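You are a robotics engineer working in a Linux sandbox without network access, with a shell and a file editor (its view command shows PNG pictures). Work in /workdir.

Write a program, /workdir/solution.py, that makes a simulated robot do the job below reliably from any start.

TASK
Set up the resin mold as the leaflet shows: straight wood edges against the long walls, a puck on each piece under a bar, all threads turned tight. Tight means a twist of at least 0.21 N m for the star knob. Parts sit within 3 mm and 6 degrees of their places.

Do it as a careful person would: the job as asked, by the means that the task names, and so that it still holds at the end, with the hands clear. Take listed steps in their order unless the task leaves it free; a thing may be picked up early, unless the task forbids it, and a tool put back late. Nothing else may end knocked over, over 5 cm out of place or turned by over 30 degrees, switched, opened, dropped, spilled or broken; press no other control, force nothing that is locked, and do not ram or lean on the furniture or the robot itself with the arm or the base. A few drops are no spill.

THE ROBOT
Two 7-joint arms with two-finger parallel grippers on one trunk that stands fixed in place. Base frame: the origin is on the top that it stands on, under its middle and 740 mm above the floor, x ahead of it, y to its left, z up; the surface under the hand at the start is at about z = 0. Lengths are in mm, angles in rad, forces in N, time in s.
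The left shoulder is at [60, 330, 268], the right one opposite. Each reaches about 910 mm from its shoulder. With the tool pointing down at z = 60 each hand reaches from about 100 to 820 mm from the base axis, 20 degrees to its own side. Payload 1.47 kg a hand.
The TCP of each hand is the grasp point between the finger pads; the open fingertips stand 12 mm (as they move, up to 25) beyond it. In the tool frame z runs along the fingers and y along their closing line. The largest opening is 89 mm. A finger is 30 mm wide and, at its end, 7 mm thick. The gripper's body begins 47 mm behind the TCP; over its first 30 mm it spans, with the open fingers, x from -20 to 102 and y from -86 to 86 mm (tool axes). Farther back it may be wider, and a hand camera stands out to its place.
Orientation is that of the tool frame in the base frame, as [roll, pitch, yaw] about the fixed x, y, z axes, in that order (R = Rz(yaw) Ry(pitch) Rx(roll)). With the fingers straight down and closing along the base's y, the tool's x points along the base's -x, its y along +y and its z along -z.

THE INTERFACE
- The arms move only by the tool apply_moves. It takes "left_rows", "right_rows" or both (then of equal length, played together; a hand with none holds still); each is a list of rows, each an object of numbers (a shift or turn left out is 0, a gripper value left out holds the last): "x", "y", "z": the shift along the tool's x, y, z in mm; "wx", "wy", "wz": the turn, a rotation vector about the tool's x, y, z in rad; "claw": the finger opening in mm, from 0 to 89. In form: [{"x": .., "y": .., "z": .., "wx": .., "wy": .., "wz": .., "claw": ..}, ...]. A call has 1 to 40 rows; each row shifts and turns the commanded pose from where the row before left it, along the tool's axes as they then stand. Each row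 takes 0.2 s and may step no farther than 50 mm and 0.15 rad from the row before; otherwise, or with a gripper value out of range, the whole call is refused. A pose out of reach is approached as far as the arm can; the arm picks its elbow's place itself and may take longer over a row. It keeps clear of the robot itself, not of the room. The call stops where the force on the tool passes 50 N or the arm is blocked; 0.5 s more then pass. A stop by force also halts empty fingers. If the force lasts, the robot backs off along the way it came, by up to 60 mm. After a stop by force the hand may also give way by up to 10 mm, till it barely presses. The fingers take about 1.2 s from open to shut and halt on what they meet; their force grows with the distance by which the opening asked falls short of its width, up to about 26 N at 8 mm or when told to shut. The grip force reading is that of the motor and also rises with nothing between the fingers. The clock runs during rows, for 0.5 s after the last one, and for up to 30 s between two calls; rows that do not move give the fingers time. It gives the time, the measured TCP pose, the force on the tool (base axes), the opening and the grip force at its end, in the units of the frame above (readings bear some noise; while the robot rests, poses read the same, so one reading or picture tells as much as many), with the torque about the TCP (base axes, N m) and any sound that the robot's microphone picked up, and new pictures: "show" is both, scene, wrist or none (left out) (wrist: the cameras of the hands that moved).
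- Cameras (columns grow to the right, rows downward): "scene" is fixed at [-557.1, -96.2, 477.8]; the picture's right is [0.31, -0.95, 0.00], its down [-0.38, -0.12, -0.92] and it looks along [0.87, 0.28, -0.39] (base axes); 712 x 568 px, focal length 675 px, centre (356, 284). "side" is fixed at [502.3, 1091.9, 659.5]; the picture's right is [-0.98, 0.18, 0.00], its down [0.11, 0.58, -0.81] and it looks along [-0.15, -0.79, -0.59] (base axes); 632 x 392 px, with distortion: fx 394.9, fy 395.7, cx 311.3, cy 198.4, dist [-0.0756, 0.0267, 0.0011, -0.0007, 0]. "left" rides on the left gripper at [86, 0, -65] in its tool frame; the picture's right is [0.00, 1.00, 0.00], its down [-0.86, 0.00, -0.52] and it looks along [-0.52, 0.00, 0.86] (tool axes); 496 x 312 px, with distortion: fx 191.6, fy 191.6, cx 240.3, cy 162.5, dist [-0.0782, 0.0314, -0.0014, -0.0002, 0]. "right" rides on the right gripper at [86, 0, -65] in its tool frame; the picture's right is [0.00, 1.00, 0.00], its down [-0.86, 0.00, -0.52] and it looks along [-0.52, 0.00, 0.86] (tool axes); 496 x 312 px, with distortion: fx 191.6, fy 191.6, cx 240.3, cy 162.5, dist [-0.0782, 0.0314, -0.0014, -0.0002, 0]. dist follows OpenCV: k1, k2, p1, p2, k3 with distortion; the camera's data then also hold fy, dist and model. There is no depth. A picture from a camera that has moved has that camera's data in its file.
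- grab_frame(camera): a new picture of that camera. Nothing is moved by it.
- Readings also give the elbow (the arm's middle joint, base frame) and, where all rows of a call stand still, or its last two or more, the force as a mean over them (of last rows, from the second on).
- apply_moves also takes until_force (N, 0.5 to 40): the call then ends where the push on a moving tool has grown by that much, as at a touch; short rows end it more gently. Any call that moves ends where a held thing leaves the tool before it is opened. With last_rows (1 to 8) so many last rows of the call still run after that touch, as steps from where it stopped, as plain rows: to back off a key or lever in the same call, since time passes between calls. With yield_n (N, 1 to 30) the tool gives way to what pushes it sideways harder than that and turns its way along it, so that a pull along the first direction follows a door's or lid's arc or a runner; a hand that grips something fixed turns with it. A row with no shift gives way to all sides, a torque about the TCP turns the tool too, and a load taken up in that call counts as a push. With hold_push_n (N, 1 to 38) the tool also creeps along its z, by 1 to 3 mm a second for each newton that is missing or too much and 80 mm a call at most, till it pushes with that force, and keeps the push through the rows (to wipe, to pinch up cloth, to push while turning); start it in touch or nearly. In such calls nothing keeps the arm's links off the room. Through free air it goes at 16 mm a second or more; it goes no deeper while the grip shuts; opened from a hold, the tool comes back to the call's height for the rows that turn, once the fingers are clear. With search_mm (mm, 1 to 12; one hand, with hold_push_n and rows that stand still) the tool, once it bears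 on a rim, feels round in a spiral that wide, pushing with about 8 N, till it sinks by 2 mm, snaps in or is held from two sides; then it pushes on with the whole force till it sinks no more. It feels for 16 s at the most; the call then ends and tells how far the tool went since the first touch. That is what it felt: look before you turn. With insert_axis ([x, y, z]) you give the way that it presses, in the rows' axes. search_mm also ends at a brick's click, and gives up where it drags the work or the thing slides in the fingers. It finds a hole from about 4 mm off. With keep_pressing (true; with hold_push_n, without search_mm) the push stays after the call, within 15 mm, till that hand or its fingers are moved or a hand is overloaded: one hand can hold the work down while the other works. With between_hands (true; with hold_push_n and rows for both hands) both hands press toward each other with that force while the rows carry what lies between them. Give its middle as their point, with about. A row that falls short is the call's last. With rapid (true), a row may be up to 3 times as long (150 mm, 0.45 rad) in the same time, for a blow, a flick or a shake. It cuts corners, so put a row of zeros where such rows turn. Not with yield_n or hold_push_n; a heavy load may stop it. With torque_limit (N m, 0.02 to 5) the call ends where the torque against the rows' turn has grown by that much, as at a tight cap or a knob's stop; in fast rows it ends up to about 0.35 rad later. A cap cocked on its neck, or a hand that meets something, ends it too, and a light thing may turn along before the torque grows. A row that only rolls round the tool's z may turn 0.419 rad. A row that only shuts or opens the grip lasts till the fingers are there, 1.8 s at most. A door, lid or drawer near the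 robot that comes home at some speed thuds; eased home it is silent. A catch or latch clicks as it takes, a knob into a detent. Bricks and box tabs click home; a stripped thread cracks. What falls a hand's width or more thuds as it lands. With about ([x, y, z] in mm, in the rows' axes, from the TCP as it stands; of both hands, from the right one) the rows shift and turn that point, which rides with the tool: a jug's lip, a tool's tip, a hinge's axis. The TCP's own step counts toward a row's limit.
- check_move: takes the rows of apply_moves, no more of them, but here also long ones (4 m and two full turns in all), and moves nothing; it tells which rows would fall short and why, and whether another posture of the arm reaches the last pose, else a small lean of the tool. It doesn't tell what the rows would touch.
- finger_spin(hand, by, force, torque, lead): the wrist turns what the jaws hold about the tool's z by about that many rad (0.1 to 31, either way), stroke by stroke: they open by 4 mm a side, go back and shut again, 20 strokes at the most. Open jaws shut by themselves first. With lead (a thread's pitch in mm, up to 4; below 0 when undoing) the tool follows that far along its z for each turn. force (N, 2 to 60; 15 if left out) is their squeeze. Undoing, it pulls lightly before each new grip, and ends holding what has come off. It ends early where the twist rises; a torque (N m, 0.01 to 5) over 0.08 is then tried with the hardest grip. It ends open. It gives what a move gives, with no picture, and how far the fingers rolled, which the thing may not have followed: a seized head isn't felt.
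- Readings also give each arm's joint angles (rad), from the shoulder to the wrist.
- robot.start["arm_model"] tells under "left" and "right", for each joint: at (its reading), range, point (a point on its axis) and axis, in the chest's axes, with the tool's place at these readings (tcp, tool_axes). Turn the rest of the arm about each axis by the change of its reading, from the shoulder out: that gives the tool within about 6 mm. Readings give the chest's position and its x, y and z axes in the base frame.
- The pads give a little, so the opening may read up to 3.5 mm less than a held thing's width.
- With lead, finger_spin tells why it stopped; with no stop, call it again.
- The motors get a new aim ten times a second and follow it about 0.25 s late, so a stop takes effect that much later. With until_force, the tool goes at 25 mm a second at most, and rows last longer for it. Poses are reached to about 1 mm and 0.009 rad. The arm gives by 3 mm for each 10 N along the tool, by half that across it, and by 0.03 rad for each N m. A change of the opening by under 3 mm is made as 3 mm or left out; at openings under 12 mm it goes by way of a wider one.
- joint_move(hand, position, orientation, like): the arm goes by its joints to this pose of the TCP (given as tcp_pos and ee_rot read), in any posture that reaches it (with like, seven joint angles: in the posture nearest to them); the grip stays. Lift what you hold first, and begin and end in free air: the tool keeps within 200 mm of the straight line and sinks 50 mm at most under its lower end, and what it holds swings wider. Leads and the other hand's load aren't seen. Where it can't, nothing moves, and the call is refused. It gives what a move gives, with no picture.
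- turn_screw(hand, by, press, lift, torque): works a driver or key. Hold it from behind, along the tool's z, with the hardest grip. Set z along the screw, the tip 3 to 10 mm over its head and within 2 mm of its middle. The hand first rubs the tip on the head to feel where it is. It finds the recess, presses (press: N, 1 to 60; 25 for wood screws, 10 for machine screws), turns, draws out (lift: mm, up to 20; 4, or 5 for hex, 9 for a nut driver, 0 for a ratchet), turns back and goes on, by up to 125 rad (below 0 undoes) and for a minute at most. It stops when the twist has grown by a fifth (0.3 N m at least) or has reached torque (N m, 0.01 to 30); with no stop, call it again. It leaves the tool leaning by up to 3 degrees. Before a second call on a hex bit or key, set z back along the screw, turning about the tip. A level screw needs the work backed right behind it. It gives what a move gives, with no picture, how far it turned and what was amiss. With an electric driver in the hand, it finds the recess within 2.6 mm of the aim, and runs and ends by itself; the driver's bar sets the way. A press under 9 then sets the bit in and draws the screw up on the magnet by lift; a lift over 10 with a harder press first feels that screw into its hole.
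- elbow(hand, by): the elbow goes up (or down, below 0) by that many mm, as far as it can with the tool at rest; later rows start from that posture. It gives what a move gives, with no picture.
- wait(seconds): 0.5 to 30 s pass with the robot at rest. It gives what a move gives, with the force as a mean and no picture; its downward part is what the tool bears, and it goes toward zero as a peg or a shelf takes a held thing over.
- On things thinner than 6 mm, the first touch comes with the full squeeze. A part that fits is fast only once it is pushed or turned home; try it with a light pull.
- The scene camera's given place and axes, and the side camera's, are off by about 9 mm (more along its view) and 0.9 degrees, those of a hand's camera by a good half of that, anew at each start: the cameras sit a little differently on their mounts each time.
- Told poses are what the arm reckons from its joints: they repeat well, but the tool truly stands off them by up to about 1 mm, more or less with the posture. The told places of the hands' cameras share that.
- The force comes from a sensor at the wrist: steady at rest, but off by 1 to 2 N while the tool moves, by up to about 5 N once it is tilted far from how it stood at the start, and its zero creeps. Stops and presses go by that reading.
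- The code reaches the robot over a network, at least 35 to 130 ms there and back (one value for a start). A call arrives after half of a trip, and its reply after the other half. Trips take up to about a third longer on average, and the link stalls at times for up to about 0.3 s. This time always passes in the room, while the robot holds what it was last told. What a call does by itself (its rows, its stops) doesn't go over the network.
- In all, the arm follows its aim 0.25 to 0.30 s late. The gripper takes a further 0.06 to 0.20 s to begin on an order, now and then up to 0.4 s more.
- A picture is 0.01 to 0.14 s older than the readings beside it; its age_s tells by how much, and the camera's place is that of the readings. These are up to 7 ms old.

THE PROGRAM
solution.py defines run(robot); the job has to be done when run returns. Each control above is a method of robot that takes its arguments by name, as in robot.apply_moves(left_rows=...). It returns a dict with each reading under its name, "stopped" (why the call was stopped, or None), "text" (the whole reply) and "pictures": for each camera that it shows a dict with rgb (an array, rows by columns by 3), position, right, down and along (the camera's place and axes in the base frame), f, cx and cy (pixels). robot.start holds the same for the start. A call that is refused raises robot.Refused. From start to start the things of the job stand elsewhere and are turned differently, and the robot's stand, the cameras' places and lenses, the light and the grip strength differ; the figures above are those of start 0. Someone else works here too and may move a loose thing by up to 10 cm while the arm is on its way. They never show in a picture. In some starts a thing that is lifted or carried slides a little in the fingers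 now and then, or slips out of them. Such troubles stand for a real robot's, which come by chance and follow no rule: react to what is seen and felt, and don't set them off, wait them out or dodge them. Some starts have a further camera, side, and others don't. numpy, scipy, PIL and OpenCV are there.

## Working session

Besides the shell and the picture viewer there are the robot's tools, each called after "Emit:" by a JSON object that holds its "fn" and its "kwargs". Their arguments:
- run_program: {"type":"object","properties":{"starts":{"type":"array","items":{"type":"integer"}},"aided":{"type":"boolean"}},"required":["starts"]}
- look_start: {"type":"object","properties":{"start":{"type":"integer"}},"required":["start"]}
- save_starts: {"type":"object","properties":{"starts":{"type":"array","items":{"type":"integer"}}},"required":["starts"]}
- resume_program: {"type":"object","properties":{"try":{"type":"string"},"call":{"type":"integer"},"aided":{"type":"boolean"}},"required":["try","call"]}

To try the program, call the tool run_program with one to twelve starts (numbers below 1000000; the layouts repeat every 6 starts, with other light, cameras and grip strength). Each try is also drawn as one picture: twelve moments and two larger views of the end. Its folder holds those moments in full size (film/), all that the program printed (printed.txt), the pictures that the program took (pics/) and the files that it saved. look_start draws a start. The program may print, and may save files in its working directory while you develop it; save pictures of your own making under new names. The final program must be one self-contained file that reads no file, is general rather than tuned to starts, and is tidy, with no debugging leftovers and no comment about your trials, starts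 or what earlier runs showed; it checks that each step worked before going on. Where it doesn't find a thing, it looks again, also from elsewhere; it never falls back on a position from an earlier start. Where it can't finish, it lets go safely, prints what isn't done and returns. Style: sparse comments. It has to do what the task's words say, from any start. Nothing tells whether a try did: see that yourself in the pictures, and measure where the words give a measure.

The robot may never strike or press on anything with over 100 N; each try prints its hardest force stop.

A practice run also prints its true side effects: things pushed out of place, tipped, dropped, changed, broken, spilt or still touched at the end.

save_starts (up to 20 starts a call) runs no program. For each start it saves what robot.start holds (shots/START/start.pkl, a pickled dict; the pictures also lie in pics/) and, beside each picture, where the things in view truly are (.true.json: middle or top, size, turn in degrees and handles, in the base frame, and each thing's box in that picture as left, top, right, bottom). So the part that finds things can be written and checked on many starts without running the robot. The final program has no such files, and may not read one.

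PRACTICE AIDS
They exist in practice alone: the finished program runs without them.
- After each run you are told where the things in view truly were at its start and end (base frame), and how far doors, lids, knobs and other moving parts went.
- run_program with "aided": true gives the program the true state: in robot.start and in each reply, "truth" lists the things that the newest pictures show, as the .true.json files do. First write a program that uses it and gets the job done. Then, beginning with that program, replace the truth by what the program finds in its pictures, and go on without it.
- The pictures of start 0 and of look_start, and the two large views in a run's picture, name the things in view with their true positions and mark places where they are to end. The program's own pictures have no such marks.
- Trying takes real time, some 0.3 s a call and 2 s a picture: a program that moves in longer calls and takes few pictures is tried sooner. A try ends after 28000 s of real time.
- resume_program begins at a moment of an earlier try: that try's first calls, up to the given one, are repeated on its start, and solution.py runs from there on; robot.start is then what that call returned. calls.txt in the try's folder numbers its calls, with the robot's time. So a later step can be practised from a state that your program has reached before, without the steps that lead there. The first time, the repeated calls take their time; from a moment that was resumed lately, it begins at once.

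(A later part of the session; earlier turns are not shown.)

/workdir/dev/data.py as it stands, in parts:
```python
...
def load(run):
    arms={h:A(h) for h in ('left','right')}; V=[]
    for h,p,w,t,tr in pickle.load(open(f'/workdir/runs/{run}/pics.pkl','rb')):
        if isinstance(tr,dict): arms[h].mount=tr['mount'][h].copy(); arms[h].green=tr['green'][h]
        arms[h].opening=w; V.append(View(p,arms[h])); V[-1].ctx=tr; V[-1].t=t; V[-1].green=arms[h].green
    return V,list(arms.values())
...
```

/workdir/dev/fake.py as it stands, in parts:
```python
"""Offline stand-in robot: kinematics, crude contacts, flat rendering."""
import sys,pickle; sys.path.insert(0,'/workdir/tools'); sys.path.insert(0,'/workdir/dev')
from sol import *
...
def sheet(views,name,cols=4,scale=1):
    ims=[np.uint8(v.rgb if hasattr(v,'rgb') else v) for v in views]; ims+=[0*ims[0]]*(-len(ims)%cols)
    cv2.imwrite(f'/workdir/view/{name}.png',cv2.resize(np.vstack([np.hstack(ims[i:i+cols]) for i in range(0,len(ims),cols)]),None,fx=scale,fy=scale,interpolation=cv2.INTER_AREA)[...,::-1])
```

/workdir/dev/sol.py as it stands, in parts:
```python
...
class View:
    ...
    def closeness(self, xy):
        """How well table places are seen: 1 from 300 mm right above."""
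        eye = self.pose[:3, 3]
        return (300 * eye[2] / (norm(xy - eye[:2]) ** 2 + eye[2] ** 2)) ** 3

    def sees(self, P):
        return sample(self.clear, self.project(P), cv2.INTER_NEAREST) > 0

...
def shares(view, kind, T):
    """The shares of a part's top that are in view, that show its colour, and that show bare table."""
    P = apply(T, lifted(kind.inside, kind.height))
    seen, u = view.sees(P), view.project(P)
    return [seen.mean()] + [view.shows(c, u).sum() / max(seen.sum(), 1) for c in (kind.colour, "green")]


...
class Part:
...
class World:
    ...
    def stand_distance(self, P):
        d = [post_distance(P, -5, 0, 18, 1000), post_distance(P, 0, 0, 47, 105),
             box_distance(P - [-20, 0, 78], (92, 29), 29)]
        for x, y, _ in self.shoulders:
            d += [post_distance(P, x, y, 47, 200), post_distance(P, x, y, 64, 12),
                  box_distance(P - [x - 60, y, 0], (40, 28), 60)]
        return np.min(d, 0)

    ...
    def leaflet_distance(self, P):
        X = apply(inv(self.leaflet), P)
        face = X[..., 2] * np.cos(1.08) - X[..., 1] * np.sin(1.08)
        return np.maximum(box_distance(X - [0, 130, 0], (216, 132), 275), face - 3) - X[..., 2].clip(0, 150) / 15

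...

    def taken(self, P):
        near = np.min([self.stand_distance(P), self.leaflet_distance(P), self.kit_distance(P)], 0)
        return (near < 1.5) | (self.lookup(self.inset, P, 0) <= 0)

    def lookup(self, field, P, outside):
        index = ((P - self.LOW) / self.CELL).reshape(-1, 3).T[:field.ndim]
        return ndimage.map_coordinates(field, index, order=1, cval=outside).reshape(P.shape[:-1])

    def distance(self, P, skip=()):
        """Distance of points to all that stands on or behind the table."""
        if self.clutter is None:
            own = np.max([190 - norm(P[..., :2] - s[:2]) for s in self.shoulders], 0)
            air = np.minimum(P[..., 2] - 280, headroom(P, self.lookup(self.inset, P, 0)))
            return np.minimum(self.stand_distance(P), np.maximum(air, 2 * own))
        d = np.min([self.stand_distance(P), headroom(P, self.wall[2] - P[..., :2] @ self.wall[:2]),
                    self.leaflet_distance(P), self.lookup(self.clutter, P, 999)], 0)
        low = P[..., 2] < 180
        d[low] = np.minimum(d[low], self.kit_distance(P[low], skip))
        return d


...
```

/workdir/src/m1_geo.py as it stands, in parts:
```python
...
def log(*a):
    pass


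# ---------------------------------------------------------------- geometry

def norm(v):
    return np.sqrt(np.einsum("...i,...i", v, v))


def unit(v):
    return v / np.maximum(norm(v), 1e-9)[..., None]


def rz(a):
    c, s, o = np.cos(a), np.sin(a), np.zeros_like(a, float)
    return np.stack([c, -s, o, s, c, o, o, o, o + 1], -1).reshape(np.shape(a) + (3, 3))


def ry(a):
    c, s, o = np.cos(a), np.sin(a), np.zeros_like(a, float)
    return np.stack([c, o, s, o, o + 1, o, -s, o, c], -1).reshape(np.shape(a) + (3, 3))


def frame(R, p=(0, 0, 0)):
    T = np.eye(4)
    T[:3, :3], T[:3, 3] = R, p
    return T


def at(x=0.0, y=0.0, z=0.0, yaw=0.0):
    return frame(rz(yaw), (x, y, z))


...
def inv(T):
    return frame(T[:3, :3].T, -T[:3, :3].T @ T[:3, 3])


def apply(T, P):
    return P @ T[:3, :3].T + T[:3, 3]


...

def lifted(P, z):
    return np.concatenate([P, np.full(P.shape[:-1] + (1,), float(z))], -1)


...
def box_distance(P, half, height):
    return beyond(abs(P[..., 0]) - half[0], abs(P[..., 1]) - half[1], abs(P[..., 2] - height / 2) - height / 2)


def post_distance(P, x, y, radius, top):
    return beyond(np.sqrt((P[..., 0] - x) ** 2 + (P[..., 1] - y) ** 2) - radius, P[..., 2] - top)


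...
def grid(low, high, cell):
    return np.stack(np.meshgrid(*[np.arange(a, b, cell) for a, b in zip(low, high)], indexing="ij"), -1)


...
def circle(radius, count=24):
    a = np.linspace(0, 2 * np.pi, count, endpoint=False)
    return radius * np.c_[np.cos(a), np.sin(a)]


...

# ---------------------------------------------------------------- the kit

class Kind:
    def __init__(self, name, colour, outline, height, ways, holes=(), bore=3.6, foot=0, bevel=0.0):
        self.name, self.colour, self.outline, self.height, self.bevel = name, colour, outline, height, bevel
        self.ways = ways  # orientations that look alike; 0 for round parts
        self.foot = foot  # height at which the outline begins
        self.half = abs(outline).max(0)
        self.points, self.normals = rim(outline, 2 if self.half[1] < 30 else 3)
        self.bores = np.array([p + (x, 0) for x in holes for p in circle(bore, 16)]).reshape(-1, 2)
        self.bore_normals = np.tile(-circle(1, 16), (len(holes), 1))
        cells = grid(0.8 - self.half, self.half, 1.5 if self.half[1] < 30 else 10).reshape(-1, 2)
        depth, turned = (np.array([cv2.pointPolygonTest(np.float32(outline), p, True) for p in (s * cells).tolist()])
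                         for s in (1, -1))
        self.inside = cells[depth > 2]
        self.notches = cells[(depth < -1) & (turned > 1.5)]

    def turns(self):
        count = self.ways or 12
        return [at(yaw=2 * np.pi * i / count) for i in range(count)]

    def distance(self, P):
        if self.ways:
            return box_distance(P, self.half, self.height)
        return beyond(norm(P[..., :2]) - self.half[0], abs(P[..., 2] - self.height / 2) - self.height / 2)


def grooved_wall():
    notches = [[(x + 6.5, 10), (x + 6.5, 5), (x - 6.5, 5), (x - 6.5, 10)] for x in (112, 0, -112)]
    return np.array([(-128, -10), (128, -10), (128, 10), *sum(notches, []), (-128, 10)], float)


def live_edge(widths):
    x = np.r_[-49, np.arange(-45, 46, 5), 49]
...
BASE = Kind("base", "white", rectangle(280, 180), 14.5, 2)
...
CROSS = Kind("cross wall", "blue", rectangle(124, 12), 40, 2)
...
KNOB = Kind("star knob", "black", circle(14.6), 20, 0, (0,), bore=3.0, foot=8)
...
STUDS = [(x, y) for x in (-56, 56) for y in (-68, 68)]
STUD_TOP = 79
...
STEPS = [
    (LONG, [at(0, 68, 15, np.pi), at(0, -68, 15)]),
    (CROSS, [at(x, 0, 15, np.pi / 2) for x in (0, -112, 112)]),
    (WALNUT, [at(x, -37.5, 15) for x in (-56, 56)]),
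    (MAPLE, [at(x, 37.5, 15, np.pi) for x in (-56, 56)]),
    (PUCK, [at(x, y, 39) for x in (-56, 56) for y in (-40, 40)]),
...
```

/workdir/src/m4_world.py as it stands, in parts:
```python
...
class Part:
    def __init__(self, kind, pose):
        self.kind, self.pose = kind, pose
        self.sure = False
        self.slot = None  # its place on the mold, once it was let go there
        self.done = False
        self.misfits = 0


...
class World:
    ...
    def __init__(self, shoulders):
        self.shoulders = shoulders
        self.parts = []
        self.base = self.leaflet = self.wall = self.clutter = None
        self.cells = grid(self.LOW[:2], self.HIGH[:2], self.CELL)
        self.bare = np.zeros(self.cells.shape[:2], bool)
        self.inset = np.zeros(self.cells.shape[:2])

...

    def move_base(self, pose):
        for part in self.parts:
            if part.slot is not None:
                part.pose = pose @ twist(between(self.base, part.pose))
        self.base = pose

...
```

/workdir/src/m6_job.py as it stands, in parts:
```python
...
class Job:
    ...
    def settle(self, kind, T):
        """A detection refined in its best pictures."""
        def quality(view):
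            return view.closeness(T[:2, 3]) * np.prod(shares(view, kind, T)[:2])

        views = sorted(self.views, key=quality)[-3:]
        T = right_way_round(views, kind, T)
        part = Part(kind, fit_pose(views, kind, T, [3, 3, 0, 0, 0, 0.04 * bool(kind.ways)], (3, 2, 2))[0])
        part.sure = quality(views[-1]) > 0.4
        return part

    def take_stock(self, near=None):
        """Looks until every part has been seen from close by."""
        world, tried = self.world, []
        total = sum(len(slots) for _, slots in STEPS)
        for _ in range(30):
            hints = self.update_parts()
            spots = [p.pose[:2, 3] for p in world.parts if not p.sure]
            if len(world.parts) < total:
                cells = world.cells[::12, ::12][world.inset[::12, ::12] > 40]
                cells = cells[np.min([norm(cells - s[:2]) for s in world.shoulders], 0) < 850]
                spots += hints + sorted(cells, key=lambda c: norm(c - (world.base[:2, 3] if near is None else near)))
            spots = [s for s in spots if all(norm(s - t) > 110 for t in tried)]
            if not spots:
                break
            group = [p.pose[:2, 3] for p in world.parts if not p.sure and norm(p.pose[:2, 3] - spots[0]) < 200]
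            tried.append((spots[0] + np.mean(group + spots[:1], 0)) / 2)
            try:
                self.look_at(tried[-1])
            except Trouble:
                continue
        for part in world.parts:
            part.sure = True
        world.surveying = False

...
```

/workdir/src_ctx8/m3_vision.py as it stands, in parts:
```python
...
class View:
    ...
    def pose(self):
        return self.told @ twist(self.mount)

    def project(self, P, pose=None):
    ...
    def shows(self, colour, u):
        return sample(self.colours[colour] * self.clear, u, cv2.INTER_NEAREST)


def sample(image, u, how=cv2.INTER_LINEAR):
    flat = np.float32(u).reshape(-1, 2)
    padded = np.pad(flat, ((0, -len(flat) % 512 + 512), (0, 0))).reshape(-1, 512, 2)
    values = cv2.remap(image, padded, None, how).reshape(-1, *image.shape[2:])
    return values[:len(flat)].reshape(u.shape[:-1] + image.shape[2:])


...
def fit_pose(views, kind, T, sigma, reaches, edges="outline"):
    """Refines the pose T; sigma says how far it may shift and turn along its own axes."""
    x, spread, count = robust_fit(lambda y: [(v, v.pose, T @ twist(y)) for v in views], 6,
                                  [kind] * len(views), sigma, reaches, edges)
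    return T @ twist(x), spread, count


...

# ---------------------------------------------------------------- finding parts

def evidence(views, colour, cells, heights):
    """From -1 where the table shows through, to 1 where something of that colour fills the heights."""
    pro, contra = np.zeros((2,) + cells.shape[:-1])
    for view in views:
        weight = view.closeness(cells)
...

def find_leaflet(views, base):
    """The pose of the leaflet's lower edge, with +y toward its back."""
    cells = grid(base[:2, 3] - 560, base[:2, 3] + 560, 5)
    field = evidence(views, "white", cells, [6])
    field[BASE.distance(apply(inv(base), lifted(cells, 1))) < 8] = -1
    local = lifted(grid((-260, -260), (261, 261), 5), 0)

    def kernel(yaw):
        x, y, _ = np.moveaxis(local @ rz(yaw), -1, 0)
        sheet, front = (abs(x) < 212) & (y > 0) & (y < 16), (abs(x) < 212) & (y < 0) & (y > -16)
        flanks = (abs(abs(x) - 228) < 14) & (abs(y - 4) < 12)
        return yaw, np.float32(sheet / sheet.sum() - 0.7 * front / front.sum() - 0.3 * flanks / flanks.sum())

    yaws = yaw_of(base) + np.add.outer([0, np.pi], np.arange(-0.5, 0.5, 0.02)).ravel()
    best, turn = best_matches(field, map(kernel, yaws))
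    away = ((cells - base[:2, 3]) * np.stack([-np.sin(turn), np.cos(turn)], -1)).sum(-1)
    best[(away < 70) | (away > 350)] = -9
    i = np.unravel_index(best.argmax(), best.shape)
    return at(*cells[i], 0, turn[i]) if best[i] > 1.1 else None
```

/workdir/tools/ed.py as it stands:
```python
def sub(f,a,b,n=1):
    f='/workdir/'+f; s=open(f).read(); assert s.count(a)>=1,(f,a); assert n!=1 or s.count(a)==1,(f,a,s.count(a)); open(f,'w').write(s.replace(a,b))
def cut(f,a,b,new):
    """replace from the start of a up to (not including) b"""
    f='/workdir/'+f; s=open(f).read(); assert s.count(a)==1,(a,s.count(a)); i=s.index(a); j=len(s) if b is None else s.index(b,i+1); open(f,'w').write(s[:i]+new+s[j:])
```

```bash
cd /workdir; cat > /tmp/e2.py <<'E'
import sys; sys.path.insert(0,'/workdir/tools')
from ed import *
G,V,W,A,J='src/m1_geo.py','src/m3_vision.py','src/m4_world.py','src/m5_arm.py','src/m6_job.py'
sub(G,'# ---------------------------------------------------------------- geometry\n\n','''# ---------------------------------------------------------------- geometry

X, Y, Z = np.eye(3)


''')
sub(G,'def lifted(P, z):','def upright(T):\n    return T[2, 2] > 0.7\n\n\ndef lifted(P, z):')
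sub(G,'''# ---------------------------------------------------------------- the kit
''','''def subdivided(points, step):
    runs = [np.linspace(a, b, 1 + int(norm(b - a) / step), endpoint=False) for a, b in zip(points, points[1:])]
    return np.vstack([*runs, points[-1]])


def surface(outline, sections):
    """Points all over a solid, and their outward normals scaled by the area that each stands for.

    Each section scales the outline in x and y and lifts it to a height.
    """
    size = np.r_[abs(outline).max(0), 1]
    step = np.clip(size[0] / 20, 2.5, 5)
    ring = lifted(subdivided(np.r_[outline, outline[:1]], step), 1)
    mesh = subdivided(np.array(sections) * size, 0.8 * step)[:, None] / size * ring
    a, b, c, d = mesh[:-1, :-1], mesh[:-1, 1:], mesh[1:, 1:], mesh[1:, :-1]
    points, facets = (a + b + c + d).reshape(-1, 3) / 4, np.cross(c - a, d - b).reshape(-1, 3) / 2
    order = np.random.default_rng(0).permutation(np.nonzero(norm(facets) > 0.01)[0])
    return points[order], facets[order]


# ---------------------------------------------------------------- the kit
''')
sub(G,'''        self.notches = cells[(depth < -1) & (turned > 1.5)]

    def turns(self):
        count = self.ways or 12
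        return [at(yaw=2 * np.pi * i / count) for i in range(count)]
''','''        self.notches = cells[(depth < -1) & (turned > 1.5)]
        self.centre = height / 2 * Z
        hub = [(0.55, 0, 0), (0.55, 0.55, 0), (0.55, 0.55, foot)] if foot else [(1, 0, 0)]
        self.skin, self.facets = surface(outline, hub + [(1, 1, foot), (1, 1, height), (1, 0, height)])
        self.reversible = not foot and np.allclose(*[np.sort(s * outline[:, 0] + 1e3 * outline[:, 1]) for s in (1, -1)])

    def turns(self, flips=False):
        """The turns that leave the part looking the same; on request also those that turn it over."""
        count = self.ways or 12
        turns = [at(yaw=2 * np.pi * i / count) for i in range(count)]
        return turns + [T @ frame(ry(np.pi), 2 * self.centre) for T in turns if flips and self.reversible]

    def rest(self, up):
        """The pose in which the part rests over the origin with that side up."""
        ahead = Z if up[0] else X
        R = np.array([ahead, np.cross(up, ahead), up])
        return frame(R, -R @ self.centre - ((self.skin - self.centre) @ up).min() * Z)
''')
sub(V,'''def find_leaflet(views, base):''','''def ballot(view, colour, known):
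    """Per pixel: the colour where none of the known parts explains it, bare table, anything else unexplained."""
    unexplained = view.clear.copy()
    for part in known:
        P = apply(part.pose, part.kind.skin)
        P = P[apply(inv(view.pose), P)[:, 2] > 20]
        if len(P):
            hull = np.int32(cv2.convexHull(np.float32(view.project(P))).round())
            mask = cv2.polylines(cv2.fillConvexPoly(0 * unexplained, hull, 1), [hull], True, 1, 4)
            unexplained[mask & view.colours[part.kind.colour] > 0] = 0
    own, bare = view.colours[colour], view.colours["green"]
    votes = np.dstack([own, bare, 1 - (own | bare)]) * unexplained[..., None]
    return view, cv2.GaussianBlur(np.float32(votes), (0, 0), 1.3)


def tally(ballots, kind, R, C, count=None):
    """The votes within the outline of a part that is turned by each R, with its middle at each C."""
    P = (kind.skin[:count] - kind.centre) @ R.swapaxes(1, 2) + C[:, None]
    N = kind.facets[:count] @ R.swapaxes(1, 2)
    totals = []
    for view, votes in ballots:
        ray = view.pose[:3, 3] - P
        area = np.maximum(np.einsum("...i,...i", ray, N), 0) / norm(ray) ** 3
        totals.append((area[:, None] @ sample(votes, view.project(P)))[:, 0])
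    return np.array(totals)


def climb(ballots, kind, R, C, reach, level):
    """Random search for the pose that gets most votes, from the given ones on. A level part only slides and yaws."""
    rng, origin = np.random.default_rng(0), C.mean(0)
    size = np.r_[kind.half, kind.height / 2]
    lever = np.sqrt(size @ size - size ** 2)
    for step in np.geomspace(reach, 0.4, 14 if level else 24):
        C[:, 2] = np.maximum(C[:, 2], -(R[:, 2] @ (kind.skin - kind.centre).T).min(1))
        gain = tally(ballots, kind, R, C, 300 if step > 3 else None).sum(0) @ WORTH
        best = np.argsort(-gain * (1 - norm(C - origin) / 4000))[:6]
        pick, moves = np.resize(best, 48), rng.normal(size=(2, 48, 3)) * step * (np.arange(48) > 5)[:, None]
        if level:
            R, C = rz(moves[1, :, 2] / lever.max()) @ R[pick], C[pick] + moves[0] * (1 - Z)
        else:
            R, C = R[pick] @ Rot.from_rotvec(moves[1] / lever).as_matrix(), C[pick] + moves[0]
    return gain[best[0]], frame(R[0], C[0] - R[0] @ kind.centre)


def any_pose(ballots, kind, places):
    """The likeliest pose of a part that lies somehow, with its middle near one of the places."""
    rng, fits = np.random.default_rng(0), []
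    for up in [Z, X] + [Y] * bool(kind.ways) + [-Y] * (kind.ways == 1) + [-Z, -X] * (not kind.reversible):
        rest = kind.rest(up)
        for level in (True, False):
            R, C = rz(rng.uniform(0, 2 * np.pi, 400)) @ rest[:3, :3], rng.choice(places, 400)
            if level:
                C[:, 2] = apply(rest, kind.centre)[2]
            gain, T = climb(ballots, kind, R, C, 12, level)
            log("rest", up, level, gain, T[2, :3], apply(T, kind.centre))
            fits.append((gain * (1 + 0.05 * level + 0.02 * upright(T)), T))
    return max(fits, key=lambda f: f[0])[1]


def find_leaflet(views, base):''')
sub(V,'''# ---------------------------------------------------------------- finding parts

''','''# ---------------------------------------------------------------- finding parts

WORTH = np.array([1, -1, -0.2])  # of the three votes on a ballot


''')
sub(G,'X, Y, Z = np.eye(3)','X, Y, Z = np.eye(3)')
E
python /tmp/e2.py; grep -n "\bX\b" src/m[2-6]*.py | cut -c1-150; python tools/build.py; cd dev; python - <<'E'
from data import *
for k in [BASE]+[k for k,_ in STEPS]:
    print(k.name,len(k.skin),k.reversible,round((k.skin*k.facets).sum()/3),k.facets.sum(0).round(3),[apply(k.rest(u),k.centre).round(1).tolist() for u in (Z,X,Y)],np.linalg.det(k.rest(X)), np.allclose(k.rest(Z),np.eye(4)))
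E
cd ..; grep -E "trouble|cross wall" runs/028_start65/log.txt | cut -c1-140 | head; python tools/pics.py 028_start65 3 .8 38:44
```

```text
src/m3_vision.py:28:        X = apply(inv(self.pose if pose is None else pose), P)
src/m3_vision.py:30:        x, y = np.moveaxis(X[..., :2] / np.maximum(X[..., 2:], 1e-3), -1, 0).clip(-5, 5)
src/m3_vision.py:305:    for up in [Z, X] + [Y] * bool(kind.ways) + [-Y] * (kind.ways == 1) + [-Z, -X] * (not kind.reversible):
src/m4_world.py:85:        X = apply(inv(self.leaflet), P)
src/m4_world.py:86:        face = X[..., 2] * np.cos(1.08) - X[..., 1] * np.sin(1.08)
src/m4_world.py:87:        return np.maximum(box_distance(X - [0, 130, 0], (216, 132), 275), face - 3) - X[..., 2].clip(0, 150) / 15
src/m4_world.py:90:        X = apply(inv(self.base), P)
src/m4_world.py:91:        return np.min([BASE.distance(X), post_distance(abs(X), *STUDS[-1], 3, STUD_TOP)]
1849 lines
base 5996 True 730800 [-0.  0.  0.] [[0.0, 0.0, 7.2], [0.0, 0.0, 140.0], [0.0, 0.0, 90.0]] 1.0 True
long wall 2027 True 197000 [-0. -0.  0.] [[0.0, 0.0, 20.0], [0.0, 0.0, 128.0], [0.0, 0.0, 10.0]] 1.0 True
cross wall 2022 True 59520 [ 0. -0.  0.] [[0.0, 0.0, 20.0], [0.0, 0.0, 62.0], [0.0, 0.0, 6.0]] 1.0 True
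walnut piece 3794 False 83384 [0. 0. 0.] [[0.0, 0.0, 12.0], [0.0, 0.0, 49.0], [0.0, 0.0, 20.5]] 1.0 True
maple piece 3781 False 84319 [ 0.  0. -0.] [[0.0, 0.0, 12.0], [0.0, 0.0, 49.0], [0.0, 0.0, 20.5]] 1.0 True
puck 1104 True 7765 [-0. -0.  0.] [[0.0, 0.0, 8.0], [0.0, 0.0, 12.4], [0.0, 0.0, 12.4]] 1.0 True
clamp bar 938 True 40320 [ 0.  0. -0.] [[0.0, 0.0, 5.0], [0.0, 0.0, 84.0], [0.0, 0.0, 12.0]] 1.0 True
star knob 1440 False 9547 [-0.  0.  0.] [[0.0, 0.0, 10.0], [0.0, 0.0, 14.5], [0.0, 0.0, 14.5]] 1.0 True
c46 p21 [('maple piece', 225.0, 13.0), ('puck', 264.0, -262.0), ('clamp bar', 347.0, -84.0), ('clamp bar', 241.0, -68.0), ('star knob', 267.
c127 p39 cross wall left [569 302] -> [382 164] slot 0.00 1.60 1.50 [0.02 0.41 0.04 2.08 -0.03 0.65 0.99] [0.5 -0.02 -0.02 2.63 -0 0.52 -0.2
c138 p41 trouble the cross wall slipped out
c145 p44 cross wall left [581 167] -> [459 246] slot 0.00 1.80 1.80 [0.16 0.51 0.15 1.92 -0.12 0.71 0.96] [-0.25 0.12 0.45 2.47 -0.1 0.56 2.
c171 p50 trouble the left arm did not arrive: stopped in row 10 (left hand): the force on the tool changed by as much as was asked; the comm
c181 p54 cross wall left [541 307] -> [309 80] slot 0.00 1.80 2.00 [-0.3 0.36 0.35 2.19 -0.21 0.62 0.79] [1.69 -0.07 -0.92 2.67 -0.12 0.52 0
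c189 p56 trouble the cross wall was not gripped
c197 p59 trouble no hand can bring a cross wall to its place
c204 p62 cross wall left [552 316] -> [383 164] slot 0.00 1.60 1.50 [-0.07 0.37 0.1 2.15 -0.06 0.62 0.67] [0.5 -0.01 -0.02 2.63 -0 0.53 -0.2
c212 p64 trouble the cross wall was not gripped
```

View /workdir/view/a.png

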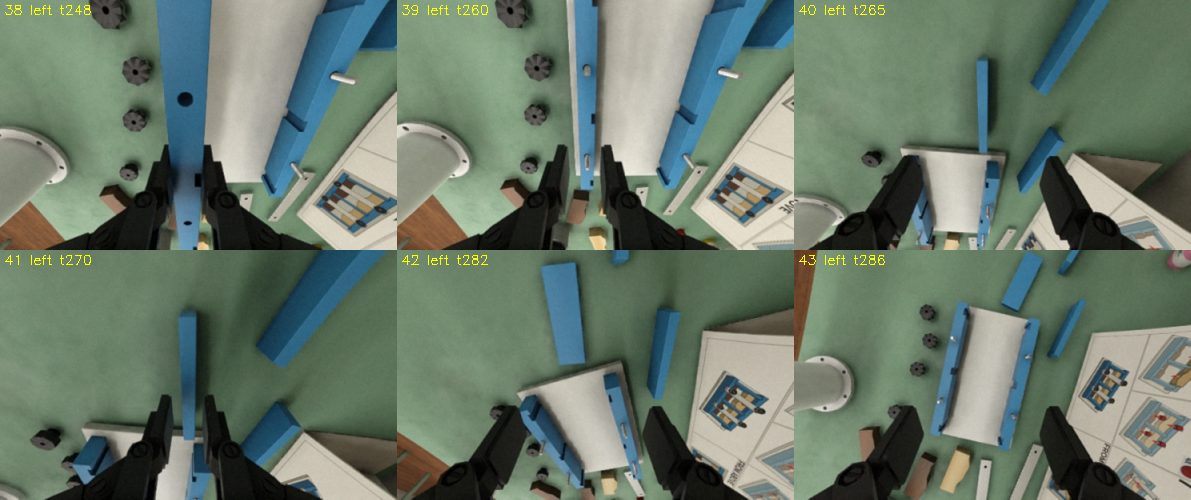

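```bash
cd /workdir; cat > /tmp/e3.py <<'E'
import sys; sys.path.insert(0,'/workdir/tools')
from ed import *
G,V,W,A,J='src/m1_geo.py','src/m3_vision.py','src/m4_world.py','src/m5_arm.py','src/m6_job.py'
sub(V,'''        X = apply(inv(self.pose if pose is None else pose), P)
        f, cx, cy, k1, k2, p1, p2 = self.lens
        x, y = np.moveaxis(X[..., :2] / np.maximum(X[..., 2:], 1e-3), -1, 0).clip(-5, 5)
''','''        P = apply(inv(self.pose if pose is None else pose), P)
        f, cx, cy, k1, k2, p1, p2 = self.lens
        x, y = (np.clip(P[..., i] / np.maximum(P[..., 2], 1e-3), -5, 5) for i in (0, 1))
''')
cut(W,'        X = apply(inv(self.leaflet), P)','    def taken','''        P = apply(inv(self.leaflet), P)
        face = P[..., 2] * np.cos(1.08) - P[..., 1] * np.sin(1.08)
        return np.maximum(box_distance(P - [0, 130, 0], (216, 132), 275), face - 3) - P[..., 2].clip(0, 150) / 15

    def kit_distance(self, P, skip=()):
        local = apply(inv(self.base), P)
        return np.min([BASE.distance(local), post_distance(abs(local), *STUDS[-1], 3, STUD_TOP)]
                      + [p.kind.distance(apply(inv(p.pose), P)) for p in self.parts if p not in skip], 0)

''')
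sub(W,'''        low = P[..., 2] < 180
''','''        low = P[..., 2] < 180 + 2 * max([0] + [p.pose[2, 3] for p in self.parts if not upright(p.pose)])
''')
sub(W,'''    def lookup(self''','''    def ballots(self, views, part):
        known = [Part(BASE, self.base)] + [p for p in self.parts if p.sure and p is not part]
        return [ballot(view, part.kind.colour, known) for view in views]

    def traces(self, ballots, spot):
        """Free places about a spot that have the votes of the ballots, the lowest first."""
        cells = grid(spot - 200, spot + 200, 7).reshape(-1, 2)
        P = np.concatenate([lifted(cells, z) for z in (6, 16, 30, 46, 62, 72)])
        votes = np.array([sample(votes, view.project(P)) for view, votes in ballots])
        P = P[(votes.sum(0) @ (1, -3, -0.7) > 0.5) & (self.lookup(self.inset, P, 0) > 0)]
        doubtful = [p for p in self.parts if not p.sure]
        return P[np.min([self.stand_distance(P), self.leaflet_distance(P), self.kit_distance(P, doubtful)], 0) > 0]

    def lookup(self''')
E
python /tmp/e3.py; python tools/build.py; cd dev; cat > t_any.py <<'E'
from data import *
import sol,state,time
def draw(v,kind,T,k=1.5):
    im=cv2.resize(np.uint8(v.rgb),None,fx=k,fy=k,interpolation=cv2.INTER_CUBIC)
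    for z in (kind.foot,kind.height):
        for u in v.project(apply(T,lifted(kind.points,z))): cv2.circle(im,np.int32((u+.5)*k).tolist(),0,(255,255,0),1)
    c=np.int32(v.project(apply(T,kind.centre))*k); im=np.pad(im,((150,150),(150,150),(0,0))); c=np.clip(c,0,np.array(im.shape[1::-1])-301)
    return im[c[1]:c[1]+300,c[0]:c[0]+300]
if __name__=='__main__':
    sol.log=lambda *a: print('  ',*[x.round(2) if isinstance(x,np.ndarray) else round(x,4) if isinstance(x,float) else x for x in a])
    V,_=load('028_start65'); job=state.load(vars(sol),None,'/workdir/runs/028_start65/state127.pkl'); W=job.world
    part=min([p for p in W.parts if p.kind is CROSS],key=lambda p:norm(p.pose[:2,3]-(569,302))); part.sure=False
    views=V[42:45]; t=time.time(); B=W.ballots(views,part); P=W.traces(B,part.pose[:2,3]); print(len(P),P.mean(0),P.std(0),time.time()-t)
    T=any_pose(B,CROSS,P); print(T,time.time()-t); print(tally(B,CROSS,T[None,:3,:3],apply(T,CROSS.centre)[None])[:,0])
    sheet([draw(v,CROSS,T) for v in views],'a',3)
E
OMP_NUM_THREADS=1 python t_any.py
```

```text
1862 lines
450 [556.311 301.411  32.138] [28.878 20.768 22.803] 0.033553361892700195
   rest [0. 0. 1.] True 0.0612 [0. 0. 1.] [550.26 306.34  20.  ]
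   rest [0. 0. 1.] False 0.1314 [ 0.08 -0.99  0.08] [555.42 302.4   14.19]
   rest [1. 0. 0.] True 0.0699 [1. 0. 0.] [584.12 306.44  62.  ]
   rest [1. 0. 0.] False 0.0889 [ 0.65 -0.26 -0.72] [577.54 307.55  54.83]
   rest [0. 1. 0.] True 0.1305 [0. 1. 0.] [555.29 303.59   6.  ]
   rest [0. 1. 0.] False 0.1311 [0.03 0.98 0.18] [554.78 302.69  12.2 ]
[[  0.827   0.      0.563 544.034]
 [  0.563   0.     -0.827 320.125]
 [  0.      1.      0.      6.   ]
 [  0.      0.      0.      1.   ]] 1.3170323371887207
[[0.1   0.001 0.002]
 [0.028 0.001 0.001]
 [0.004 0.    0.   ]]
```

View /workdir/view/a.png

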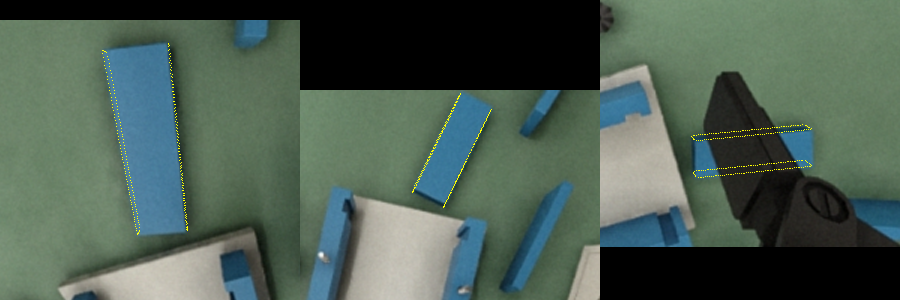

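```bash
cd /workdir/dev; cat > t_any2.py <<'E'
from t_any import *
import glob,re,collections
fits=[]; sol.log=lambda *a: fits.append(a)
out=collections.defaultdict(list); bad=[]
for run in sys.argv[1:]:
    n=min(int(re.search(r'state(\d+)',f)[1]) for f in glob.glob(f'/workdir/runs/{run}/state*.pkl'))
    job=state.load(vars(sol),None,f'/workdir/runs/{run}/state{n}.pkl'); W=job.world
    V,_=load(run); V=[v for v in V if not v.ctx or v.ctx['call']<=n]
    for v in V: v.mount=job.arms[v.hand=='right'].mount
    for part in W.parts[::1]:
        k=part.kind; c=apply(part.pose,k.centre)
        good=[v for v in V if v.sees(apply(part.pose,k.skin[:50])).mean()>.9 and v.closeness(c[:2])>.15 and shares(v,k,part.pose)[1]>.6]; views=[]
        for v in sorted(good,key=lambda v:-v.closeness(c[:2])):
            if all(unit(v.pose[:3,3]-c)@unit(w.pose[:3,3]-c)<np.cos(.45) for w in views): views.append(v)
        if len(views)<3: continue
        views=views[:3]; part.sure=False; fits.clear(); t=time.time()
        B=W.ballots(views,part); P=W.traces(B,c[:2]+(30,20)); part.sure=True
        if not len(P): print('no traces',run,k.name); continue
        T=any_pose(B,k,P); votes=tally(B,k,T[None,:3,:3],apply(T,k.centre)[None])[:,0].sum(0)
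        g=[f[3] for f in fits]; lv=[f[3] for f in fits[2::2]]; err=norm(apply(T,k.centre)-c); ok=T[2,2]>.9999 and err<4
        out[k.name].append([ok,err,max(lv)/g[0],max(g[1::2])/g[0],*(votes/votes.sum()),time.time()-t])
        if not ok: print('BAD',run,k.name,c.round(),T[2,:3],round(err,1),np.round(np.array(g)/g[0],2)); bad+=[draw(v,k,T,2) for v in views]
for k,r in out.items():
    r=np.array(r,float); print(k,len(r),'ok',r[:,0].sum()); print('   med',np.median(r[:,1:],0),'\n   max',r[:,1:].max(0),'\n   min',r[:,1:].min(0))
if bad: sheet(bad[:24],'a',6,.7)
E
OMP_NUM_THREADS=1 python t_any2.py 028_start62 028_start63 028_start64 028_start65 028_start66 028_start67
```

```text
BAD 028_start62 walnut piece [137. 189.  12.] [ 0.  0. -1.] 5.4 [1.   1.02 0.2  0.63 0.91 1.03 0.87 1.08 1.05 1.06 0.3  0.7 ]
BAD 028_start63 clamp bar [ 647. -343.    5.] [0.116 0.707 0.698] 324.5 [1.   1.05 0.7  0.97 0.81 1.95]
BAD 028_start64 walnut piece [142. 179.  12.] [0.001 0.13  0.992] 4.0 [1.   1.11 0.62 0.98 0.88 1.09 0.86 1.11 1.06 1.09 0.54 0.65]
BAD 028_start64 clamp bar [279. -64.   5.] [0.273 0.808 0.522] 281.0 [1.   1.33 0.35 0.41 0.82 1.06]
BAD 028_start64 clamp bar [228. -11.   5.] [ 0.069  0.798 -0.599] 260.2 [1.   1.03 0.33 0.62 0.61 1.23]
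BAD 028_start65 maple piece [225.  13.  12.] [-0.018 -0.112  0.994] 2.3 [1.   1.09 0.39 0.95 0.89 1.09 0.84 1.   1.03 1.04 0.38 0.53]
BAD 028_start65 clamp bar [241. -68.   5.] [ 0.97   0.113 -0.215] 254.0 [1.   1.01 0.54 1.18 0.6  1.02]
BAD 028_start66 star knob [298. 361.  10.] [1. 0. 0.] 4.5 [1.   1.04 1.02 1.04 0.94 1.05 1.02 1.04]
BAD 028_start66 maple piece [185.  59.  12.] [-0.01   0.041  0.999] 3.2 [1.   1.09 0.42 0.53 0.89 1.04 0.85 1.09 1.03 1.04 0.4  0.52]
star knob 14 ok 13.0
   med [0.928 0.981 1.03  0.866 0.082 0.052 1.459] 
   max [4.535 1.021 1.054 0.899 0.113 0.068 1.645] 
   min [0.455 0.938 0.999 0.82  0.061 0.027 1.364]
cross wall 5 ok 5.0
   med [0.946 0.609 1.014 0.931 0.016 0.053 1.421] 
   max [1.883 0.65  1.019 0.937 0.018 0.056 1.462] 
   min [0.075 0.443 1.007 0.93  0.012 0.05  1.327]
walnut piece 4 ok 2.0
   med [2.348 1.015 1.05  0.943 0.021 0.032 4.946] 
   max [5.434 1.061 1.113 0.953 0.027 0.048 5.116] 
   min [0.616 0.974 1.01  0.937 0.015 0.027 4.839]
clamp bar 8 ok 4.0
   med [127.953   0.682   1.106   0.89    0.039   0.023   0.833] 
   max [324.517   0.825   1.947   0.97    0.103   0.192   0.934] 
   min [0.628 0.596 0.884 0.803 0.004 0.004 0.81 ]
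maple piece 5 ok 3.0
   med [1.115 0.956 1.017 0.963 0.012 0.025 4.833] 
   max [3.153 1.028 1.092 0.968 0.018 0.029 5.716] 
   min [0.362 0.951 1.007 0.956 0.01  0.02  4.832]
puck 4 ok 4.0
   med [0.365 0.919 1.004 0.82  0.023 0.157 0.62 ] 
   max [0.611 0.93  1.018 0.847 0.025 0.166 0.683] 
   min [0.033 0.905 0.997 0.811 0.016 0.137 0.598]
```

```bash
cd /workdir/dev; cat > t_any3.py <<'E'
from t_any import *
import glob,re
ims=[]
for run,name,xy in (('028_start62','walnut piece',(137,189)),('028_start64','walnut piece',(142,179)),('028_start65','maple piece',(225,13)),('028_start66','star knob',(298,361))):
    n=min(int(re.search(r'state(\d+)',f)[1]) for f in glob.glob(f'/workdir/runs/{run}/state*.pkl'))
    job=state.load(vars(sol),None,f'/workdir/runs/{run}/state{n}.pkl'); W=job.world
    V,_=load(run); V=[v for v in V if not v.ctx or v.ctx['call']<=n]
    for v in V: v.mount=job.arms[v.hand=='right'].mount
    part=min(W.parts,key=lambda p:norm(p.pose[:2,3]-xy)); k=part.kind; c=apply(part.pose,k.centre)
    good=[v for v in V if v.sees(apply(part.pose,k.skin[:50])).mean()>.9 and v.closeness(c[:2])>.15 and shares(v,k,part.pose)[1]>.6]; views=[]
    for v in sorted(good,key=lambda v:-v.closeness(c[:2])):
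        if all(unit(v.pose[:3,3]-c)@unit(w.pose[:3,3]-c)<np.cos(.45) for w in views): views.append(v)
    B=W.ballots(views[:3],part); z=3 if k is not KNOB else 7
    for v,b in B:
        ims.append(draw(v,k,part.pose,z)); rgb=v.rgb; v.rgb=b*200; ims.append(draw(v,k,part.pose,z)); v.rgb=rgb
sheet(ims,'a',6,.7)
E
OMP_NUM_THREADS=1 python t_any3.py
```

```text
(no output)
```

View /workdir/view/a.png

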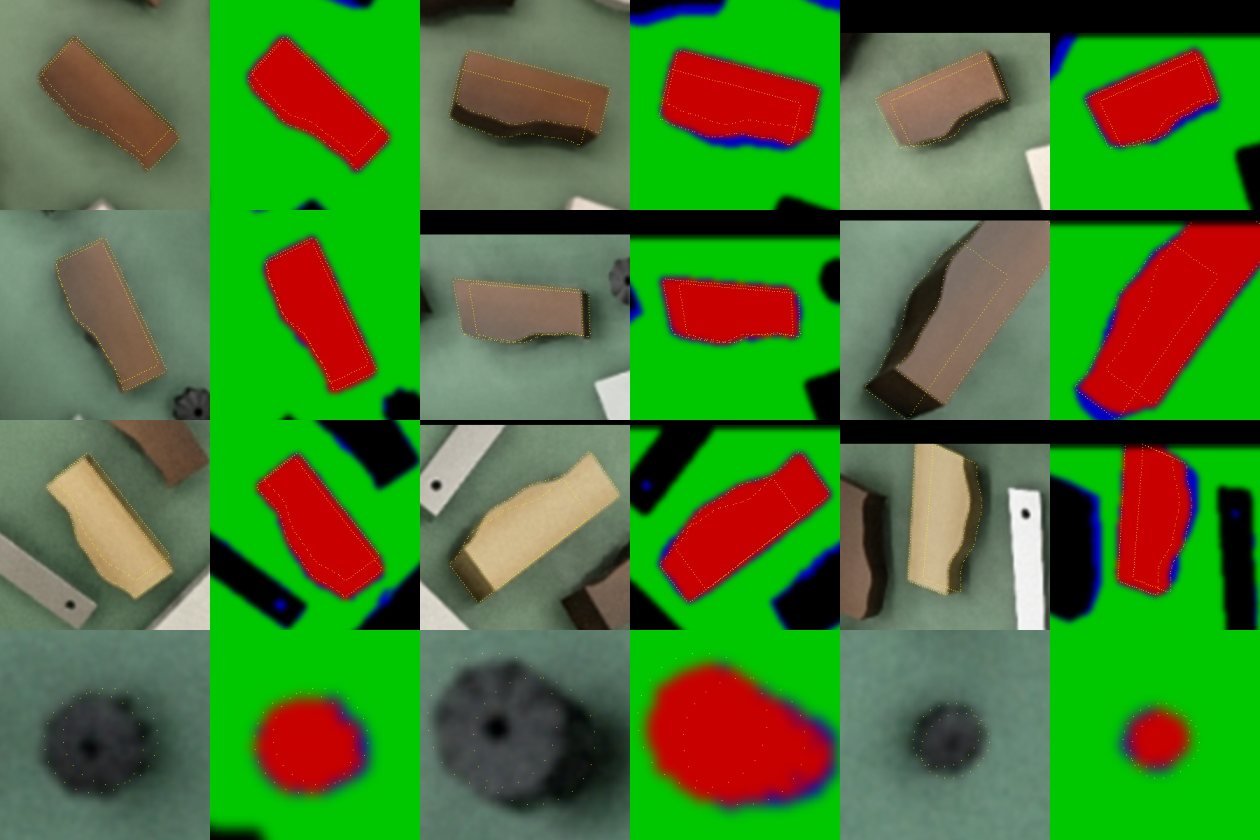

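```bash
cd /workdir; cat > /tmp/e4.py <<'E'
import sys; sys.path.insert(0,'/workdir/tools')
from ed import *
G,V,W,A,J='src/m1_geo.py','src/m3_vision.py','src/m4_world.py','src/m5_arm.py','src/m6_job.py'
cut(V,'def ballot(view','def tally','''def ballot(view, colour, known, spot):
    """Votes per pixel: the colour, bare table, anything else; none where a known (colour, points) thing shows."""
    unexplained = view.clear.copy()
    for shade, P in known:
        P = P[apply(inv(view.pose), P)[:, 2] > 20]
        if len(P):
            hull = np.int32(cv2.convexHull(np.float32(view.project(P))).round())
            mask = cv2.polylines(cv2.fillConvexPoly(0 * unexplained, hull, 1), [hull], True, 1, 4)
            unexplained[mask & view.colours[shade] > 0] = 0
    own, bare = view.colours[colour], view.colours["green"]
    votes = np.dstack([own, bare, 1 - (own | bare)]) * unexplained[..., None]
    return view, cv2.GaussianBlur(np.float32(votes), (0, 0), 1.3), min(norm(view.pose[:3, 3] - lifted(spot, 0)), 300) ** 2


''')
sub(V,'    for view, votes in ballots:\n','    for view, votes, weight in ballots:\n')
sub(V,'area = np.maximum(np.einsum("...i,...i", ray, N), 0) / norm(ray) ** 3','area = weight * np.maximum(np.einsum("...i,...i", ray, N), 0) / norm(ray) ** 3')
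cut(V,'def any_pose','def find_leaflet','''def any_pose(ballots, kind, places):
    """The likeliest pose of a part that lies somehow, with its middle near one of the places."""
    rng, fits = np.random.default_rng(0), []
    for up, level in itertools.product([Z, X, Y] if kind.ways else [Z, X], (True, False)):
        rest = kind.rest(up)
        R, C = rz(rng.uniform(0, 2 * np.pi, 400)) @ rest[:3, :3], rng.choice(places, 400)
        if level:
            C[:, 2] = apply(rest, kind.centre)[2]
        T = climb(ballots, kind, R, C, 12, level)[1]
        for signs in [(1, 1, 1), (1, -1, -1), (-1, -1, 1), (-1, 1, -1)][:1 if kind.reversible else 4]:
            gain, S = climb(ballots, kind, T[None, :3, :3] * signs, apply(T, kind.centre)[None], 3, level)
            log("rest", up, level, gain, S[2, :3], apply(S, kind.centre))
            fits.append((gain * (1 + level * (0.05 + 0.02 * upright(S))), S))
    T = max(fits, key=lambda f: f[0])[1]
    return max((T @ turn for turn in kind.turns(True)), key=lambda S: round(S[2, 2], 3) + 1e-4 * S[2, 0] * (not kind.ways))


''')
sub(V,'np.geomspace(reach, 0.4, 14 if level else 24)','np.geomspace(reach, 0.3 if reach < 5 else 1.5, 10 if level else 16)')
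cut(W,'    def ballots(self','    def traces','''    def ballots(self, views, part, spot):
        known = [(p.kind.colour, apply(p.pose, p.kind.skin)) for p in (Part(BASE, self.base), *self.parts)
                 if p.sure and p is not part]
        return [ballot(view, part.kind.colour, known + self.fixtures, spot) for view in views]

''')
sub(W,'for view, votes in ballots])','for view, votes, _ in ballots])')
sub(W,'''    def __init__(self, kind, pose):
        self.kind, self.pose = kind, pose
        self.sure = False
''','''    def __init__(self, kind, pose, sure=True):
        self.kind, self.pose, self.sure = kind, pose, sure
''')
sub(W,'''        self.parts = []
''','''        self.parts, self.fixtures = [], []
''')
sub(W,'''    def move_base(self''','''    def map_fixtures(self):
        """Lists the points on each thing that is no part of the kit."""
        P = grid(self.LOW, self.HIGH, self.CELL)
        filled = np.min([self.stand_distance(P), self.leaflet_distance(P), self.clutter + 6], 0) < 5
        labels, count = ndimage.label(filled)
        labels[ndimage.binary_erosion(filled)] = 0
        self.fixtures = [("solid", P[labels == i + 1]) for i in range(count)]

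    def move_base(self''')
cut(J,'        part = Part(kind, fit_pose(views','    def take_stock','''        fitted = fit_pose(views, kind, T, [3, 3, 0, 0, 0, 0.04 * bool(kind.ways)], (3, 2, 2))[0]
        return Part(kind, fitted, quality(views[-1]) > 0.4)

''')
sub('dev/t_any2.py','W=job.world\n','W=job.world; W.map_fixtures()\n')
sub('dev/t_any2.py','W.ballots(views,part)','W.ballots(views,part,c[:2])')
sub('dev/t_any2.py','lv=[f[3] for f in fits[2::2]];','up=max(f[3] for f in fits if f[2] and f[4][2]>.9); lv=[f[3] for f in fits if f[2] and f[4][2]<.9];')
sub('dev/t_any2.py','max(lv)/g[0],max(g[1::2])/g[0]','max(lv)/up,max(f[3] for f in fits if not f[2])/up')
sub('dev/t_any2.py','np.array(g)/g[0]','np.array(g)/up')
sub('dev/t_any2.py','v.closeness(c[:2])>.15','v.closeness(c[:2])>.08')
E
python /tmp/e4.py; python tools/build.py; cd dev; export OMP_NUM_THREADS=1; python t_any2.py 028_start62 028_start63 028_start64 028_start65 028_start66 028_start67 > a.log & python t_any2.py 028_start68 028_start70 028_start72 028_start73 > b.log; wait; cat a.log b.log
```

```text
1870 lines
BAD 028_start66 star knob [298. 361.  10.] [1. 0. 0.] 4.6 [1.   0.94 1.   0.94 1.04 1.03 1.05 1.03 1.02 0.98 1.02 0.98 1.05 1.02 1.05 1.03]
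puck 13 ok 13.0
   med [0.395 0.928 1.004 0.822 0.025 0.153 0.866] 
   max [1.36  0.956 1.038 0.847 0.036 0.193 0.952] 
   min [0.014 0.879 1.    0.781 0.016 0.127 0.73 ]
star knob 15 ok 14.0
   med [0.98  0.979 1.033 0.862 0.087 0.052 2.658] 
   max [4.58  1.021 1.046 0.896 0.113 0.068 3.396] 
   min [0.297 0.938 1.024 0.819 0.064 0.027 2.298]
cross wall 6 ok 6.0
   med [0.861 0.616 1.017 0.931 0.017 0.053 1.834] 
   max [1.999 0.782 1.032 0.937 0.018 0.055 2.254] 
   min [0.013 0.443 1.007 0.928 0.012 0.05  1.737]
walnut piece 8 ok 8.0
   med [ 0.635  0.976  1.014  0.939  0.017  0.04  10.276] 
   max [ 0.926  0.981  1.021  0.959  0.029  0.05  12.488] 
   min [0.299 0.974 0.998 0.926 0.014 0.025 9.19 ]
maple piece 8 ok 8.0
   med [ 0.508  0.957  1.016  0.963  0.012  0.025 10.106] 
   max [ 1.079  0.965  1.031  0.969  0.013  0.029 10.767] 
   min [0.337 0.951 1.004 0.958 0.01  0.02  9.309]
clamp bar 9 ok 9.0
   med [1.373 0.668 1.035 0.912 0.071 0.021 1.08 ] 
   max [2.07  0.825 1.066 0.935 0.102 0.13  1.149] 
   min [0.486 0.596 1.015 0.791 0.053 0.013 0.977]
long wall 1 ok 1.0
   med [0.183 0.798 1.014 0.95  0.011 0.039 2.493] 
   max [0.183 0.798 1.014 0.95  0.011 0.039 2.493] 
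   min [0.183 0.798 1.014 0.95  0.011 0.039 2.493]
BAD 028_start73 clamp bar [227. -69.   5.] [0.003 0.333 0.943] 4.8 [1.   1.07 0.46 0.44 0.61 1.07]
puck 9 ok 9.0
   med [0.687 0.92  1.007 0.817 0.021 0.147 0.875] 
   max [1.682 0.991 1.051 0.848 0.046 0.183 0.923] 
   min [0.116 0.902 1.    0.797 0.017 0.123 0.745]
star knob 13 ok 13.0
   med [0.907 0.963 1.027 0.872 0.078 0.049 2.594] 
   max [1.798 0.998 1.05  0.895 0.1   0.072 2.831] 
   min [0.443 0.936 1.023 0.849 0.058 0.034 2.383]
clamp bar 7 ok 6.0
   med [1.056 0.686 1.038 0.9   0.076 0.02  1.167] 
   max [4.79  0.756 1.074 0.919 0.096 0.029 1.246] 
   min [0.49  0.613 1.007 0.882 0.065 0.016 1.004]
long wall 3 ok 3.0
   med [0.329 0.828 0.995 0.964 0.007 0.029 2.025] 
   max [1.535 0.892 1.011 0.97  0.008 0.038 2.162] 
   min [0.111 0.811 0.937 0.956 0.004 0.026 1.927]
cross wall 4 ok 4.0
   med [0.59  0.609 1.009 0.942 0.015 0.046 1.858] 
   max [2.454 0.751 1.023 0.944 0.02  0.052 2.176] 
   min [0.398 0.529 1.005 0.928 0.011 0.04  1.746]
maple piece 7 ok 7.0
   med [0.365 0.958 1.026 0.964 0.011 0.026 9.521] 
   max [ 0.748  0.963  1.035  0.969  0.016  0.032 10.985] 
   min [0.236 0.954 1.002 0.954 0.008 0.021 9.329]
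walnut piece 5 ok 5.0
   med [ 0.485  0.978  1.013  0.952  0.016  0.034 10.564] 
   max [ 1.037  0.979  1.032  0.96   0.021  0.052 11.566] 
   min [0.227 0.97  1.003 0.927 0.013 0.026 9.534]
```

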